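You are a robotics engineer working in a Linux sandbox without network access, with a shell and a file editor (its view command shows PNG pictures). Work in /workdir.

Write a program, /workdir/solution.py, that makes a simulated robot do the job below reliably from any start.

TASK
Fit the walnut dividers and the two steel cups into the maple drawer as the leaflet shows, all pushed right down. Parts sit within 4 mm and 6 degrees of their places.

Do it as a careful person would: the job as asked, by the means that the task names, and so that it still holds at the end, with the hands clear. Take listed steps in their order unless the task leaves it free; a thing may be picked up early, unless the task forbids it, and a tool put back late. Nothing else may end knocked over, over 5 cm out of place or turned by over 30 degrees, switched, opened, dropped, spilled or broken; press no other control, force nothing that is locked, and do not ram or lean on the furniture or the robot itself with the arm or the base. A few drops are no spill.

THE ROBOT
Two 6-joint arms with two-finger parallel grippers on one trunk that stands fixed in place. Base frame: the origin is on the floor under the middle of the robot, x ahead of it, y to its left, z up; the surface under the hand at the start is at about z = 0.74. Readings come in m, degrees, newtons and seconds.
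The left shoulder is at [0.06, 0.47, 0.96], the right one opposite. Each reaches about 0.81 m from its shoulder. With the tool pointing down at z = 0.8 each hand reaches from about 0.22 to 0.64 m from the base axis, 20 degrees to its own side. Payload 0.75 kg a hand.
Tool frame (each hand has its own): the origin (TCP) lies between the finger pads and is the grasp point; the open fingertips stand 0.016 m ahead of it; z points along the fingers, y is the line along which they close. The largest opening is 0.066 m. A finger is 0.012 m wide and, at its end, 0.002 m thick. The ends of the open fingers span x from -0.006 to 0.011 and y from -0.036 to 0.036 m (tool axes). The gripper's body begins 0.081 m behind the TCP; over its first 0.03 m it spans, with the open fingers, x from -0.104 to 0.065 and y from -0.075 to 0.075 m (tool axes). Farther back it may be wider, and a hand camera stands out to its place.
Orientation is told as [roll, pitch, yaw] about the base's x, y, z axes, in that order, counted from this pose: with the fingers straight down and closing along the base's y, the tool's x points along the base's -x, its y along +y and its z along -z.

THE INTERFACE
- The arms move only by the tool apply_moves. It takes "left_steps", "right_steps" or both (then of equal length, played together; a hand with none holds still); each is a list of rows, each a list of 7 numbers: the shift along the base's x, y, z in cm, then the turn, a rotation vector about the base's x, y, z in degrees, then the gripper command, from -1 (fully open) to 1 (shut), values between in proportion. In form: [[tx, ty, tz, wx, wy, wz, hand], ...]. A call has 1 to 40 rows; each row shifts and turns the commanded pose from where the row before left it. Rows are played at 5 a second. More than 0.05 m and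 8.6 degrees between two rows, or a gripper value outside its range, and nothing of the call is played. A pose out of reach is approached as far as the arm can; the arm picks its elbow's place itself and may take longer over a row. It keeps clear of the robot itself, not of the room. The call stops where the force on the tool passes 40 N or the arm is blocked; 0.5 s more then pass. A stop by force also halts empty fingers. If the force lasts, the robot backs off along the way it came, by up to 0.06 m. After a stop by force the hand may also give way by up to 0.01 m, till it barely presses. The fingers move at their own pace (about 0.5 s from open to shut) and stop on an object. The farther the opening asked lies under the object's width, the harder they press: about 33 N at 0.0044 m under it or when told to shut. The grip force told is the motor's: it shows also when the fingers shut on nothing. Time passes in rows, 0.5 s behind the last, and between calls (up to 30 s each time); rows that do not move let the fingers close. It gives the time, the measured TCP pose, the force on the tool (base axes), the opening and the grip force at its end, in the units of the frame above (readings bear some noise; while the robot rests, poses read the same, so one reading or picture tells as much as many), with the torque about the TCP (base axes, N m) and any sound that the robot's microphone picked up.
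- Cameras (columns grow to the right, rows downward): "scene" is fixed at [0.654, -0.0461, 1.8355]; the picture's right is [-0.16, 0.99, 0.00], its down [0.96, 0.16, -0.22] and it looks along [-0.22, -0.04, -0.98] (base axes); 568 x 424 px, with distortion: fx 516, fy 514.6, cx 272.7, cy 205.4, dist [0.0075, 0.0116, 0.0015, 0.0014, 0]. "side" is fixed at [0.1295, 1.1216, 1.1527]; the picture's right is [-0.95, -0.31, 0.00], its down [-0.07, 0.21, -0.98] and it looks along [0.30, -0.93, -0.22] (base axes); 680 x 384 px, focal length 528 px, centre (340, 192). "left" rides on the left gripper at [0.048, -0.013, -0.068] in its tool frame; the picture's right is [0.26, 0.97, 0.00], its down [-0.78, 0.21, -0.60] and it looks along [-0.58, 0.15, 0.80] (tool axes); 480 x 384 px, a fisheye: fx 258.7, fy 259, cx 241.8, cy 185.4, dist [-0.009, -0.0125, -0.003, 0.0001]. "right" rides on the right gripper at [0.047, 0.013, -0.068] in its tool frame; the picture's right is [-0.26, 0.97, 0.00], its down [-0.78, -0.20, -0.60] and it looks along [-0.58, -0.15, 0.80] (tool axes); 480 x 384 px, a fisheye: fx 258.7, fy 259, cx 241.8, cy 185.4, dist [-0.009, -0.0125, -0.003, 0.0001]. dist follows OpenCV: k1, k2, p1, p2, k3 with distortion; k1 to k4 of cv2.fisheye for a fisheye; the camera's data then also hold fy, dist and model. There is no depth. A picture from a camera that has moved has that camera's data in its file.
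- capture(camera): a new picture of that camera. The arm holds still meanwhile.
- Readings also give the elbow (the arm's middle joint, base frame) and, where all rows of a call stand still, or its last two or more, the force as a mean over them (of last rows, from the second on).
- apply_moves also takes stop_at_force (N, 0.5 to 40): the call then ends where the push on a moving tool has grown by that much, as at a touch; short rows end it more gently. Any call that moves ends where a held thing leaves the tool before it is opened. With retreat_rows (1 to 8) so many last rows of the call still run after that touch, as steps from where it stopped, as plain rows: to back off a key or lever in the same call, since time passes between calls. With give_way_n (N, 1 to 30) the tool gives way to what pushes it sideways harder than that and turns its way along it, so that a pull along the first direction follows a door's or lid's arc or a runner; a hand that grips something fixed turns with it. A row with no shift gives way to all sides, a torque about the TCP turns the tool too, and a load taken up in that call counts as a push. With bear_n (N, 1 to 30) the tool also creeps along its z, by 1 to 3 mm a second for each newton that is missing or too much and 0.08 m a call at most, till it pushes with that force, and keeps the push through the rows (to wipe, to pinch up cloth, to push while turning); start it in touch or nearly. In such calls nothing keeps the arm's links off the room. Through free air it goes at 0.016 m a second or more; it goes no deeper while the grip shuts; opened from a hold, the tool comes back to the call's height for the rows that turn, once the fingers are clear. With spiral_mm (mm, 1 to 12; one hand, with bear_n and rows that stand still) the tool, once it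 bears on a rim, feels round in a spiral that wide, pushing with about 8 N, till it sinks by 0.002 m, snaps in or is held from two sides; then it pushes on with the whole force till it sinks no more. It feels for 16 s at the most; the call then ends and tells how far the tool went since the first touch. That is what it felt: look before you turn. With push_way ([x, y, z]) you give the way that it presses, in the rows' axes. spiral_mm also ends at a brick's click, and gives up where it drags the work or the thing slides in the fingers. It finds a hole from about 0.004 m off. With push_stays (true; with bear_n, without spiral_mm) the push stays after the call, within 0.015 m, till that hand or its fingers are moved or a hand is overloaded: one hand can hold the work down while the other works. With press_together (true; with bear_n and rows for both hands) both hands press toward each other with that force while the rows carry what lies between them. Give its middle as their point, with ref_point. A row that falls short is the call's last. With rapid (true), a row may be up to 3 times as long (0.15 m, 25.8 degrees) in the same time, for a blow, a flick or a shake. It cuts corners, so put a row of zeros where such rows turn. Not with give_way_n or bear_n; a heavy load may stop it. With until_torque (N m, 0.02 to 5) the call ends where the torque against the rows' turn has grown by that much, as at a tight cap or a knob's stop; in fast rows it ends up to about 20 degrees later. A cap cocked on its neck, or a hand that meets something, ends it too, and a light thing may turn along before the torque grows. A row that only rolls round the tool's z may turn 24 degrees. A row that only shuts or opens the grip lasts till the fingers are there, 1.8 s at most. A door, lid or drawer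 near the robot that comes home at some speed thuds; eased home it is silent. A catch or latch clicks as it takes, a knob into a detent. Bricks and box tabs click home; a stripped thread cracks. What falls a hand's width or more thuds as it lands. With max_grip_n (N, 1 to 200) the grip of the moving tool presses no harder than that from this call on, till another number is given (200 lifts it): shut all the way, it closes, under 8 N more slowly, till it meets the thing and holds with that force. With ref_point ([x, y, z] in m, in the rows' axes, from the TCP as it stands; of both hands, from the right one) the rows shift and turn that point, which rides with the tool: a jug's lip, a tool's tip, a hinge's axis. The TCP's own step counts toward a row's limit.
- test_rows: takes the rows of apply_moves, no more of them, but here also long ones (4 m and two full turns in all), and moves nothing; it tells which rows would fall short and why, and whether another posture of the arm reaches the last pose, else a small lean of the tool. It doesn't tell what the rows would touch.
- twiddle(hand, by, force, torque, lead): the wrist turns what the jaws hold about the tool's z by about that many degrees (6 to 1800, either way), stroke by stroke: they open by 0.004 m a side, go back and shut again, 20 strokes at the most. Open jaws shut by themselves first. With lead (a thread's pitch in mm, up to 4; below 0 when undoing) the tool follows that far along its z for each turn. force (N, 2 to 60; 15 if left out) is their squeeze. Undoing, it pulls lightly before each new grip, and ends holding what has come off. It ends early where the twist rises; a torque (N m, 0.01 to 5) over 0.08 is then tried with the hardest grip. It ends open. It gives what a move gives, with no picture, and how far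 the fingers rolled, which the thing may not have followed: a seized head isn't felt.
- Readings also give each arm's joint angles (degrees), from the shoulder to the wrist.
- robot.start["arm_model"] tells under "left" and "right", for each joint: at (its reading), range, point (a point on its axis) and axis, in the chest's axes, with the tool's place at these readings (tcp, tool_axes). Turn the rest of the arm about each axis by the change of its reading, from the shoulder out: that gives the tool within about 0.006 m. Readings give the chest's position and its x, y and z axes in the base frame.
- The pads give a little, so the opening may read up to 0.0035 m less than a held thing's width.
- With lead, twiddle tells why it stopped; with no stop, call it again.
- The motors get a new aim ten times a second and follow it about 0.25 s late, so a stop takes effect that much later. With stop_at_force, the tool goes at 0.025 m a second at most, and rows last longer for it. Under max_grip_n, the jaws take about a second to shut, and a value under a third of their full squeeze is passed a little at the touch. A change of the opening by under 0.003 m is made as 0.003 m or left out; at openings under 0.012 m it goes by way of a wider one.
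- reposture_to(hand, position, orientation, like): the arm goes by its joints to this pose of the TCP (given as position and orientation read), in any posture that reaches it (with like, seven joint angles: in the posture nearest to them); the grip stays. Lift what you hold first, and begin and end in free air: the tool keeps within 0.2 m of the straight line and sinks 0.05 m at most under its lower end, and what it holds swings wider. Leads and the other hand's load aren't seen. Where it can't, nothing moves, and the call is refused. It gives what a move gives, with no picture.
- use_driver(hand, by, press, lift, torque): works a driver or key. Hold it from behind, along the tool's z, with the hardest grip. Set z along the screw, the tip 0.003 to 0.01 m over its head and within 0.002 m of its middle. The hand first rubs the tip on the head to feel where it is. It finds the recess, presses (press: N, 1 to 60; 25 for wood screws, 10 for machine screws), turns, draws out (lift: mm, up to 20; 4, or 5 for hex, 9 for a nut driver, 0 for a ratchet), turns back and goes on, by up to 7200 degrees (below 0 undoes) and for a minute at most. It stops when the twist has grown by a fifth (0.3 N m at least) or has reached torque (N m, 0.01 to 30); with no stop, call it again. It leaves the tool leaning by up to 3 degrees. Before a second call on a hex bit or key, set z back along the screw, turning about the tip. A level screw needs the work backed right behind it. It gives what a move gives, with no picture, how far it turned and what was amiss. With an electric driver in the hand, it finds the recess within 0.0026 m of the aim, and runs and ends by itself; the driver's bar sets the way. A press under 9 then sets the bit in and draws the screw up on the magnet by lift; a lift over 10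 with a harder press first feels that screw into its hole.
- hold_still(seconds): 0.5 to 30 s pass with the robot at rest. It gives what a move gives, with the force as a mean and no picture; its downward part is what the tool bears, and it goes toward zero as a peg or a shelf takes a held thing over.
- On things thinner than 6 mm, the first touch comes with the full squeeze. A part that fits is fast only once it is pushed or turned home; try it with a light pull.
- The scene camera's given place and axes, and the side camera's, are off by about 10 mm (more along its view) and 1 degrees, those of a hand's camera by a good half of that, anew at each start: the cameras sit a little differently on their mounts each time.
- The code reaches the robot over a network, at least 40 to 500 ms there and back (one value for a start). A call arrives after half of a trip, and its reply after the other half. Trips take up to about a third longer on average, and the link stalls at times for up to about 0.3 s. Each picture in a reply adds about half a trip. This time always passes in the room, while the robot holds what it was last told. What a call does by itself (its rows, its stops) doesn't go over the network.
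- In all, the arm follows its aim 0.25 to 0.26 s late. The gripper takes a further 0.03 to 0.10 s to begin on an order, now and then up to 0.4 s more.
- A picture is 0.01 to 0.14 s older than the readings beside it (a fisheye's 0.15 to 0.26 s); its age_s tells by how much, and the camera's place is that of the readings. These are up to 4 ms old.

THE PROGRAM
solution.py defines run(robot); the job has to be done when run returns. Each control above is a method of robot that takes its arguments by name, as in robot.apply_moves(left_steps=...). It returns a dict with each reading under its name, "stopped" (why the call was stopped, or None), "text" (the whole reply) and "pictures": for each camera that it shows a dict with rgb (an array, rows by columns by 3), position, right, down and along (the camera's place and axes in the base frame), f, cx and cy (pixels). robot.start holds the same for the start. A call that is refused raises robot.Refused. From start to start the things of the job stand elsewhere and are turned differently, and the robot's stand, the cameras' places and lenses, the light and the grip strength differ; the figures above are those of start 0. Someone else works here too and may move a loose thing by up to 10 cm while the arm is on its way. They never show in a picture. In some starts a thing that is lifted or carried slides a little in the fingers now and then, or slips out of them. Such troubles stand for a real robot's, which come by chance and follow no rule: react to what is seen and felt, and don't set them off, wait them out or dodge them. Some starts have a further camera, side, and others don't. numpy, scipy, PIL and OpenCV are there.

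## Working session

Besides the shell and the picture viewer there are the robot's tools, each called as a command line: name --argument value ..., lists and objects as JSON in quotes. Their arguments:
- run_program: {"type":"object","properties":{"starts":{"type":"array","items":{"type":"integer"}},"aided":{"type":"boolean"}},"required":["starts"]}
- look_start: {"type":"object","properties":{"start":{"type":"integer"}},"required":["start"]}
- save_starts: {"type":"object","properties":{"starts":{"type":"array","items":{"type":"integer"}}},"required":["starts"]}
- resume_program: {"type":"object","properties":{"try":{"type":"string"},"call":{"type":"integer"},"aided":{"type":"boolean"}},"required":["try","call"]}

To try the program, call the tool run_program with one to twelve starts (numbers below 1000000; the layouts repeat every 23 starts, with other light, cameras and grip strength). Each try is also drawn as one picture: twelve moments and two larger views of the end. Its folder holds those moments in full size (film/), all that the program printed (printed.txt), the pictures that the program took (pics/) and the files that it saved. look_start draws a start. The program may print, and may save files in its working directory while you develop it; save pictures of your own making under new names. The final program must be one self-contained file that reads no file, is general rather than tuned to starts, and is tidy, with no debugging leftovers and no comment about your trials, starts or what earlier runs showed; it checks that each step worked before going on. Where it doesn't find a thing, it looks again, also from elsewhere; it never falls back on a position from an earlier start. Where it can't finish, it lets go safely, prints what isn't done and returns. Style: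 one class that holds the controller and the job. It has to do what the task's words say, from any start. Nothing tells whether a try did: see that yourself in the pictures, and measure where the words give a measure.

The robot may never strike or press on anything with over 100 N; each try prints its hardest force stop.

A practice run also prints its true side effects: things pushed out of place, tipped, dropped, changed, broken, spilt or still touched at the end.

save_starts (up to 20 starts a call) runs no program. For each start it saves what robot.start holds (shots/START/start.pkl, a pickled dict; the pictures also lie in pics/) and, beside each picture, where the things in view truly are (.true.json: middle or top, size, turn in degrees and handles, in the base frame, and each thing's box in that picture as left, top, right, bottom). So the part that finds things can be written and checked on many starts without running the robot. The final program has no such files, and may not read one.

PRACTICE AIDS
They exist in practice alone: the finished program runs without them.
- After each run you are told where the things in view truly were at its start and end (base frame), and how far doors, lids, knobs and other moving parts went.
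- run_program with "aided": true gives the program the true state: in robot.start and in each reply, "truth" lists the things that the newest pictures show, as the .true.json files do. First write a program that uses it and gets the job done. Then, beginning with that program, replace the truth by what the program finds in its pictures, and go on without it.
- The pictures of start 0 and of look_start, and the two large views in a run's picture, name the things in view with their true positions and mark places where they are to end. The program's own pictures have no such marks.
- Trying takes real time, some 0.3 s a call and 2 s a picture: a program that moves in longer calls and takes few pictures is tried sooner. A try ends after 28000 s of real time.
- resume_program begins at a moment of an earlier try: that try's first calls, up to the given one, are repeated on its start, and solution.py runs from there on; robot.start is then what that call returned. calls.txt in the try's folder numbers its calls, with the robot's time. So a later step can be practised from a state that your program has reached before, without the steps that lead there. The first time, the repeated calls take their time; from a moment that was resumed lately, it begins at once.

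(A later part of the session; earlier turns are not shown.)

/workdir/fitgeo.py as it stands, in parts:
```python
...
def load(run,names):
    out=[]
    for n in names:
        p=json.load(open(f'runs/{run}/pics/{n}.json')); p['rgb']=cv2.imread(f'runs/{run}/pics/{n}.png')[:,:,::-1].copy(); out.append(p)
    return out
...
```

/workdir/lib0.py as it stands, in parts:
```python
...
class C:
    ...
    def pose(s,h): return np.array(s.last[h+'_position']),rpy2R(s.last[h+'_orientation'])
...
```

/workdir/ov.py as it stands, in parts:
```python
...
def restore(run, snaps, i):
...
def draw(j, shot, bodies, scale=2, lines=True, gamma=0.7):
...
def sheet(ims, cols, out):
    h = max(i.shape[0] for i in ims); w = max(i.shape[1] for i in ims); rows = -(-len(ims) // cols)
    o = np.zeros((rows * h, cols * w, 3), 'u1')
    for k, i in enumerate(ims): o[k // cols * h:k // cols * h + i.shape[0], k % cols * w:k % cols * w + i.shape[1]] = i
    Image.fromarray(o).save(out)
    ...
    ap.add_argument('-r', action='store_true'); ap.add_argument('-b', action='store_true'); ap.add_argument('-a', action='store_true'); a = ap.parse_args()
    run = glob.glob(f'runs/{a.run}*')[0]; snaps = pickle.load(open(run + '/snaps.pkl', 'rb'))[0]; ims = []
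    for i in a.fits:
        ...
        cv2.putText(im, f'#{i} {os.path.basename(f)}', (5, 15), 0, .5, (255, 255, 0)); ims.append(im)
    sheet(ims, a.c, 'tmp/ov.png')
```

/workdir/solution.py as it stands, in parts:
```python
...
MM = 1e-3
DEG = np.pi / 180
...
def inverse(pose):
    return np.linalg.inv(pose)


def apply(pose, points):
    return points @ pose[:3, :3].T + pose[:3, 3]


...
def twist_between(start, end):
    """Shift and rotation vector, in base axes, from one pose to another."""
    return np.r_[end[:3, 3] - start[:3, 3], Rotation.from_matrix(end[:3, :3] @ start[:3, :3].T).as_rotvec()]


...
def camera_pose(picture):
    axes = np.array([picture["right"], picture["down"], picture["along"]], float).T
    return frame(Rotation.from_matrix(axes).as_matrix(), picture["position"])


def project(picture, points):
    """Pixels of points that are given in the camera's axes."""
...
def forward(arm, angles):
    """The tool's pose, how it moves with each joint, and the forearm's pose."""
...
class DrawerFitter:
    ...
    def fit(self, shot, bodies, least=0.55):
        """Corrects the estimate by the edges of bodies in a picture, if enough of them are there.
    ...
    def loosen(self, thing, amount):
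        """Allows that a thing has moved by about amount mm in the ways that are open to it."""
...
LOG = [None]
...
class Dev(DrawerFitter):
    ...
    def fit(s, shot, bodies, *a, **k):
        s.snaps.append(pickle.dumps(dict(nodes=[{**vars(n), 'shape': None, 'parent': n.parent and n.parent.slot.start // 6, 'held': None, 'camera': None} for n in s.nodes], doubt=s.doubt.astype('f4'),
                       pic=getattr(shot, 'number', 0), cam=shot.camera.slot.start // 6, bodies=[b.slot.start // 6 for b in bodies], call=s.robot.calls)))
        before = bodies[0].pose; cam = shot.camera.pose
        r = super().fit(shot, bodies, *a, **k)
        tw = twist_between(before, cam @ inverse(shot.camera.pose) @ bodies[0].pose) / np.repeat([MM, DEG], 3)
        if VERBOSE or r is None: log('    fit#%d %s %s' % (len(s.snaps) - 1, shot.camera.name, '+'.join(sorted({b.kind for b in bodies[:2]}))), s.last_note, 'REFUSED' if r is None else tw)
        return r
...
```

```bash
cd /workdir && head -30 runs/010_start0/log.txt | cut -c1-170; for s in 11; do echo "=== $s"; grep -n -m1 -B14 -A8 SETBACK runs/010_start$s/log.txt | cut -c1-170; done
```

```text
    fit#0 scene drawer 326/350 [ 5.6 -1.3 12.6  0.6  0.3 -0.3]
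locate drawer scene True [0.41999998688697815, 0.3100000023841858, 0.27000001072883606, 0.25] [470.8 -94.  740. ] -88
    fit#1 scene long 345/384 [ 2.3 -0.4  0.4 -0.4 -0.1 -1.4]
locate long rest scene True [0.3799999952316284, 0.28999999165534973, 0.2199999988079071, 0.20999999344348907] [ 536.7 -412.9  739.9] -1
    fit#2 scene medium 97/119 [-1.6  4.3  0.4  0.2 -0.   1.3]
locate short rest scene True [0.6100000143051147, 0.46000000834465027] [458.3 245.2 740. ] 1
locate leaflet scene True [0.14000000059604645, 0.11999999731779099, 0.10999999940395355, 0.10000000149011612] [765. -69. 740.] -4
    fit#3 scene cup 39/54 [-1.3 -2.7 -0.2 -0.   0.   0.4]
locate cup scene True [0.18000000715255737, 0.11999999731779099] [617.1 195.5 776. ] 75
    fit#4 scene cup 40/62 [-2.1  0.1 -0.1 -0.  -0.   0.8]
locate cup scene True [0.10999999940395355] [645.9 291.3 776. ] 21
    fit#5 left drawer 484/522 [-5.6  9.4 -2.4  0.1  0.7  0.6]
    fit#6 left drawer 478/500 [ 0.6 -1.3  2.1 -0.3 -0.2 -0.2]
    fit#7 right drawer 386/414 [-0.5 12.1  2.6  0.5 -0.9  1.6]
    fit#8 right drawer 475/558 [ 1.4 -1.6  0.3 -0.2 -0.3  0.1]
[21 79s] PLAN long pick cost 0.0 right at=0,0 w=12 lean=0 cam=-1 lift 0 [  0.  -49.4]
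    fit#9 right long 468/509 [-2.  -1.6 -0.5 -0.3 -0.1 -0. ]
    fit#10 right long 90/99 [-0.1  0.2  0.1  0.3 -0.  -0. ]
    fit#11 right long 377/410 [-0.  -0.1  0.2 -0.  -0.   0. ]
    fit#12 right long 97/110 [-0.  -0.   0.1 -0.   0.   0. ]
    fit#13 right long 300/358 [ 0.1 -0.2  0.3 -0.1 -0.1  0. ]
    fit#14 right long 118/138 [ 0. -0.  0. -0. -0.  0.]
    fit#15 right long 38/65 [-0.5  0.   0.9  0.   0.1 -0.1]
[31 99s] PLAN long held cost 0.0 right at=0,0 w=12 lean=0 cam=-1 lift 0 [  0.  -49.4]
    fit#16 left drawer 313/412 [-1.3  3.2 -2.9 -0.1  0.3  0.3]
    fit#17 right drawer 197/203 [ 0.3  1.6  1.3  0.3 -0.2 -0. ]
    fit#18 left long 125/165 [ 0.5 -0.4 -0.1 -0.2 -0.2 -0.4]
    fit#19 right long 50/66 [ 0.  -0.1 -0.1  0.  -0.1  0.1]
    fit#20 left drawer 276/365 [-0.  -0.7  0.1  0.  -0.  -0.1]
    fit#21 right drawer 148/154 [ 0.2  0.6  0.2  0.  -0.   0. ]
=== 11
322-    fit#259 right cross 46/114 REFUSED
323-    fit#260 right cross 42/106 REFUSED
324-    fit#261 left cross 18/23 [-0.   0.1 -0.  -0.  -0.  -0. ]
325-[263 490s] seated  cross [ 0.  -0.2 -0.4] [ 0.  -0.3 -0.2] F [ 0.8 -1.  -0.9] inhand 
326-[263 490s] PLAN medium pick cost 0.2 left at=-15,0 w=7 lean=7 cam=-1 lift 0 [30.  68.6]
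327-    fit#262 left medium 59/131 REFUSED
328-    fit#263 left medium 62/133 REFUSED
329-    fit#264 left medium 29/47 [ 1.  -7.4  1.3  0.9 -0.3 -0.2]
330-    fit#265 left medium 76/130 [ 0.4 -0.4 -1.1  0.1  0.1  0. ]
331-    fit#266 left medium 47/54 [ 0. -0.  0. -0.  0.  0.]
332-    fit#267 left medium 81/161 REFUSED
333-    fit#268 left medium 74/167 REFUSED
334-    fit#269 left medium 44/84 REFUSED
335-    fit#270 left medium 45/86 REFUSED
336:[270 505s] SETBACK Setback('the medium divider is not where it should be')
337-    fit#271 scene drawer+long 426/513 [-0.4  0.1 -0.1  0.1 -0.   0.1]
338-    fit#272 scene medium 90/124 [-0.7  2.2  0.1  0.1 -0.   0. ]
339-    fit#273 scene cup 47/60 [ 0.1 -0.3 -0.  -0.   0.  -2. ]
340-    fit#274 scene cup 52/68 [-0.2  0.2 -0.1 -0.   0.   1.1]
341-[275 524s] PLAN medium pick cost 0.2 left at=-5,0 w=7 lean=7 cam=-1 lift 0 [-30.   68.6]
342-    fit#275 left medium 77/100 [ -3.3   1.9 -10.6   0.8   0.9   0.1]
343-    fit#276 left medium 31/42 [-0.  -0.1 -0.3 -0.3  0.   0.1]
344-    fit#277 left medium 120/162 [ 0.3 -0.6  5.1  1.2 -0.4 -0.1]
```

```bash
cd /workdir && cat > ov2.py <<'E'
"""ov2.py RUN:fit[b|r|a] ... : overlays from several runs"""
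from ov import *
import solution; solution.VERBOSE = False; solution.LOG[0] = open('/dev/null', 'w')
ims = []; cache = {}; scale = float(os.environ.get('S', 1.3))
for arg in sys.argv[1:]:
    r, i = arg.split(':'); flags = i.lstrip('0123456789'); i = int(i[:len(i) - len(flags)])
    run = 'runs/' + r.replace('_', '_start'); snaps = cache.setdefault(run, None) or pickle.load(open(run + '/snaps.pkl', 'rb'))[0]; cache[run] = snaps
    j, shot, bodies, f = restore(run, snaps, i)
    if 'b' not in flags and 'r' not in flags: j.fit(shot, bodies, 0)
    im = draw(j, shot, [j.drawer] + j.parts if 'a' in flags else bodies, scale, 'r' not in flags)
    cv2.putText(im, f'{arg} {os.path.basename(f)}', (5, 15), 0, .5, (255, 255, 0)); ims.append(im)
sheet(ims, int(os.environ.get('C', 3)), 'tmp/ov.png')
E
python ov2.py 010_0:201b 010_2:191 010_2:198 010_17:63b 010_17:65b 010_22:182b 010_22:184b 010_22:188b 010_11:268b
```

```text
(no output)
```

View /workdir/tmp/ov.png

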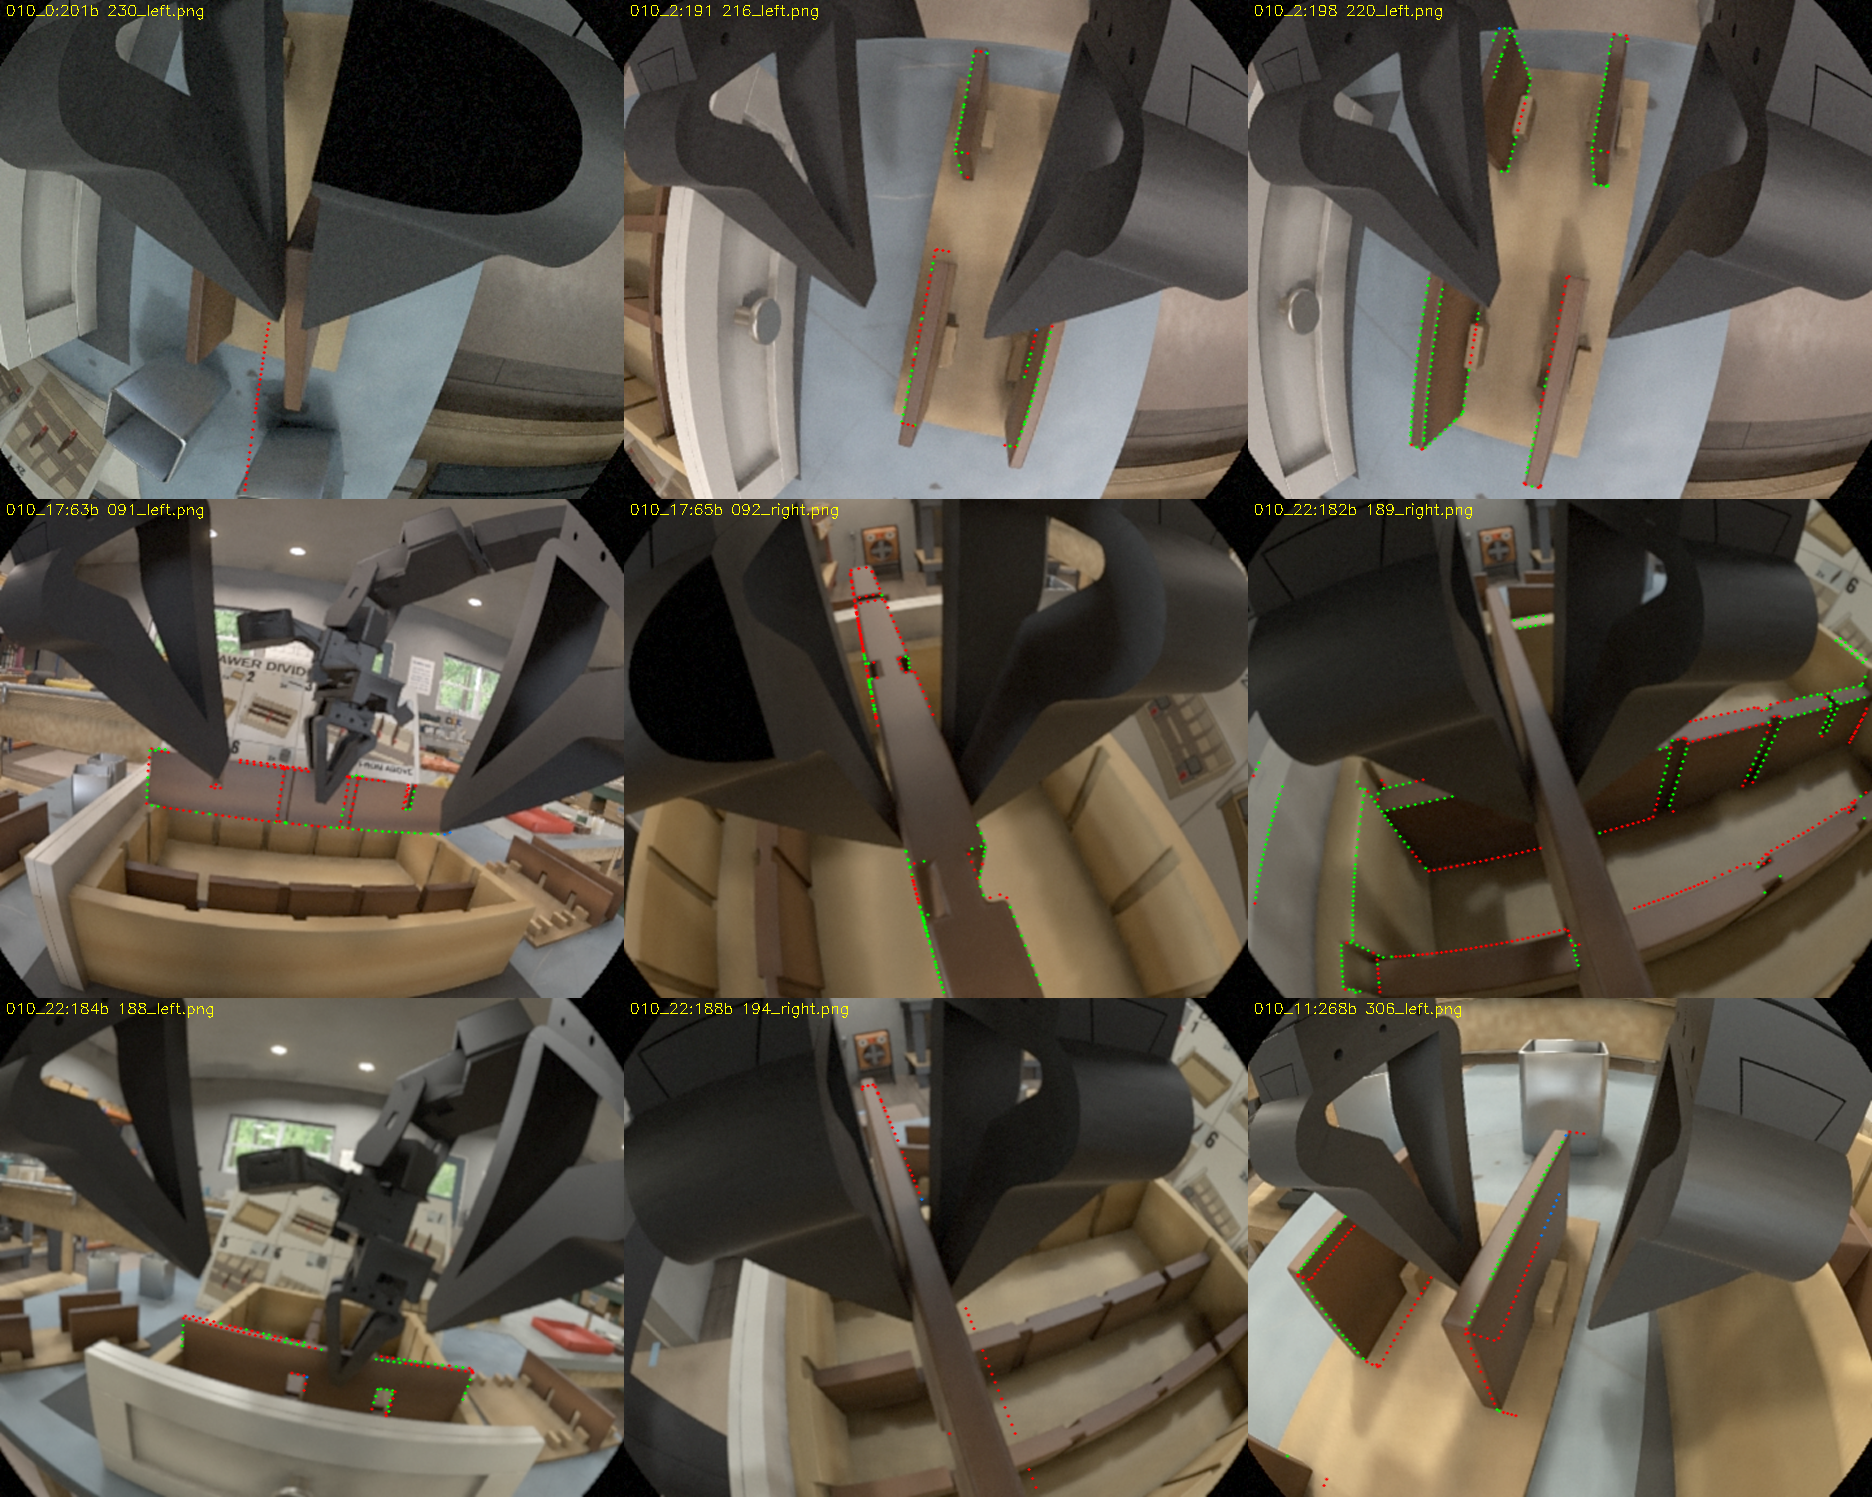

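```bash
cd /workdir && cat > tmp/cal.py <<'E'
from ov import *
import solution; solution.VERBOSE = False; solution.LOG[0] = open('/dev/null', 'w')
ims = []
lines = np.array([[[8.18, 4.81, 11.88], [13.93, 15.75, -15.21]], [[-4.34, 0.69, 9.61], [-15.13, 3.58, -21.25]]]) * MM
for run in sorted(glob.glob('runs/010_*')):
    snaps = pickle.load(open(run + '/snaps.pkl', 'rb'))[0]
    for name in ('left', 'right'):
        idx = [i for i in range(len(snaps)) if (lambda sn: sn['nodes'][sn['cam']]['name'])(pickle.loads(snaps[i])) == name]
        j, shot, bodies, f = restore(run, snaps, idx[0]); cam = shot.camera
        j2, shot2, _, _ = restore(run, snaps, idx[-1])
        nominal = inverse(forward(cam.parent, cam.parent.angles)[0]) @ camera_pose(shot.picture)
        print(run, name, 'first', twist_between(nominal, cam.local) / np.repeat([MM, DEG], 3), 'last', twist_between(nominal, shot2.camera.local) / np.repeat([MM, DEG], 3))
        im = (255 * (shot.picture['rgb'] / 255.) ** .6).astype('u1').copy()
        for mount, col in ((nominal, (255, 0, 0)), (cam.local, (0, 255, 0))):
            for side in (1, -1):
                for a, b in (lines + [0, shot.gap / 2, 0]) * [1, side, 1]:
                    for p in project(shot.picture, apply(inverse(mount), np.linspace(a, b, 8))): cv2.circle(im, tuple(np.round(p).astype(int)), 1, col, -1)
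        im = im[::-1, ::-1][:270].copy(); cv2.putText(im, run[-8:] + name, (5, 15), 0, .5, (255, 255, 0)); ims.append(im)
sheet(ims, 4, 'tmp/ov.png')
E
python tmp/cal.py
```

```text
runs/010_start0 left first [-5.2 -0.8  7.7  0.   0.   0. ] last [-5.3 -0.4  7.6  0.3  0.1  0.1]
runs/010_start0 right first [-6.7  3.3  5.5  0.   0.1 -0.1] last [-6.1  2.7  5.7 -0.2 -0.4 -0.6]
runs/010_start11 left first [ 1.9 -7.6 -4.   0.1 -0.1  0. ] last [ 2.4 -7.8 -3.8 -0.5 -0.3  0.6]
runs/010_start11 right first [ 2.1 -4.4  0.   0.   0.  -0. ] last [ 1.3 -4.6 -0.5 -0.5  0.5  0.1]
runs/010_start17 left first [ 5.4  6.4  1.2 -0.1  0.1  0. ] last [ 5.7  6.6  1.3  0.  -0.1  0.1]
runs/010_start17 right first [-8.5 -6.5  5.2 -0.   0.  -0.1] last [-8.6 -7.1  5.2 -0.5  0.1 -0.1]
runs/010_start2 left first [-0.7 -1.4 -2.  -0.   0.   0. ] last [-0.7 -2.1 -2.  -0.3 -0.  -0.3]
runs/010_start2 right first [-2.3  4.   5.2  0.1  0.  -0.1] last [-2.   4.   5.1  0.2  0.1 -0.4]
runs/010_start22 left first [ 0.9  1.6  3.4 -0.1 -0.   0.1] last [ 1.1  0.6  3.8 -0.6 -0.3 -0.1]
runs/010_start22 right first [-0.5 -3.5  0.6 -0.   0.1  0.1] last [-0.8 -3.5  0.2 -0.6  0.3  0.3]
runs/010_start6 left first [ 4.  -0.8 -3.9 -0.   0.   0. ] last [ 4.4 -0.7 -4.4 -0.1  0.1 -0.1]
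runs/010_start6 right first [-4.9 -3.7  0.4 -0.1  0.  -0. ] last [-4.  -2.4  0.8  0.7 -0.4  0.4]
```

View /workdir/tmp/ov.png

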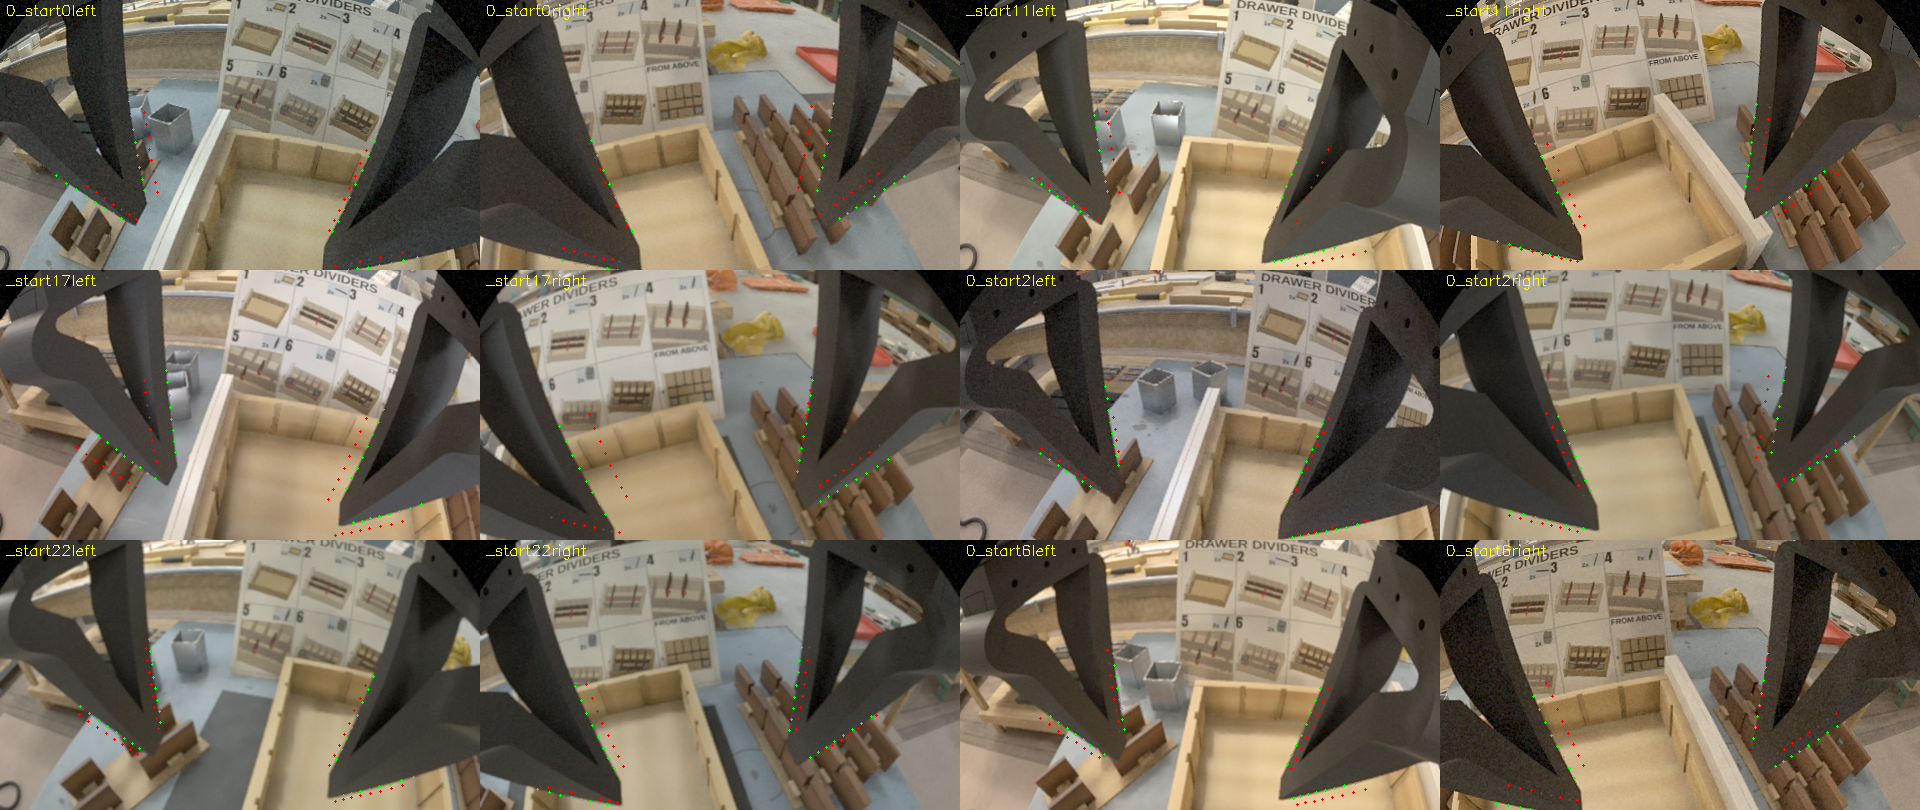

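```bash
cd /workdir && ls runs/010_start0/film | tail -5; tail -12 runs/010_start0/calls.txt | cut -c1-220; python - <<'E'
import cv2, numpy as np
im = cv2.imread('runs/010_start0/film.png'); print(im.shape)
h, w = im.shape[:2]; cv2.imwrite('tmp/m.png', im[h*55//100:, :])
E
```

```text
07_184s.png
08_239s.png
09_297s.png
10_352s.png
11_435s.png
190 410.2 s capture
191 412.2 s apply_moves
192 412.7 s capture
193 414.8 s apply_moves
194 415.3 s capture
195 417.0 s apply_moves
196 418.6 s apply_moves
197 420.5 s apply_moves
198 421.0 s capture
199 430.3 s apply_moves
200 433.6 s apply_moves
201 434.1 s capture
(1000, 1280, 3)
```

View /workdir/tmp/m.png

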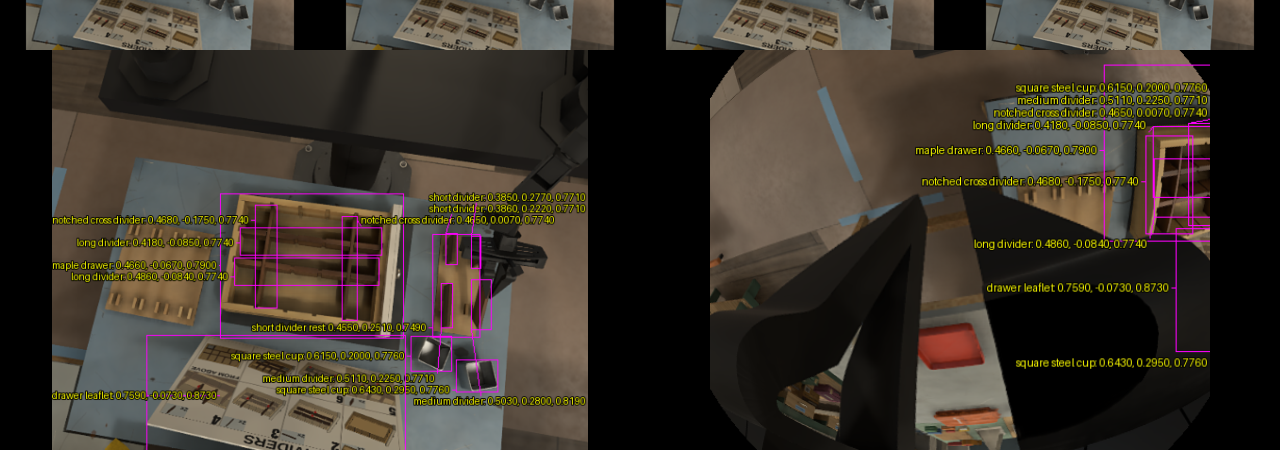

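```bash
cd /workdir && cat > tmp/q.py <<'E'
from ov import *
import solution; solution.VERBOSE = True
run = 'runs/010_start0'; snaps = pickle.load(open(run + '/snaps.pkl', 'rb'))[0]; ims = []
j, shot, bodies, f = restore(run, snaps, 200); part = bodies[0]; arm = j.arms[0]
print('before closing, tool in part', (inverse(part.pose) @ arm.pose)[:3] * [1, 1, 1, 1000]); print(arm.pose[:3, 3] * 1000)
ims.append(draw(j, shot, bodies, 1.5))
for amount in (5, 12, 25):
    j, shot, bodies, f = restore(run, snaps, 201); part = bodies[0]; arm = j.arms[0]; print(arm.gap, arm.pose[:3, 3] * 1000, part.pose[:3, 3] * 1000)
    l0 = part.local; j.loosen(part, amount); j.fit(shot, bodies, 0); print(twist_between(l0, part.local) / np.repeat([MM, DEG], 3), part.pose[:3, 3] * 1000)
    ims.append(draw(j, shot, bodies, 1.5))
sheet(ims, 2, 'tmp/ov.png')
E
python tmp/q.py
```

```text
before closing, tool in part [[  0.7  -0.    0.7 -36.7]
 [  0.   -1.   -0.   -1.4]
 [  0.7   0.   -0.7  18.8]]
[475.2 276.2 789.8]
0.0059 [480.  280.8 861.7] [513.7 281.7 840.2]
    fit#0 left medium 0/32 REFUSED
[0. 0. 0. 0. 0. 0.] [513.7 281.7 840.2]
0.0059 [480.  280.8 861.7] [513.7 281.7 840.2]
    fit#0 left medium 0/32 REFUSED
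[0. 0. 0. 0. 0. 0.] [513.7 281.7 840.2]
0.0059 [480.  280.8 861.7] [513.7 281.7 840.2]
    fit#0 left medium 17/17 [  1.2   0.6 -32.2  -0.6  32.6   0.5]
[-22.3  -0.   23.2  -0.  -32.6  -0. ] [514.9 282.3 808. ]
```

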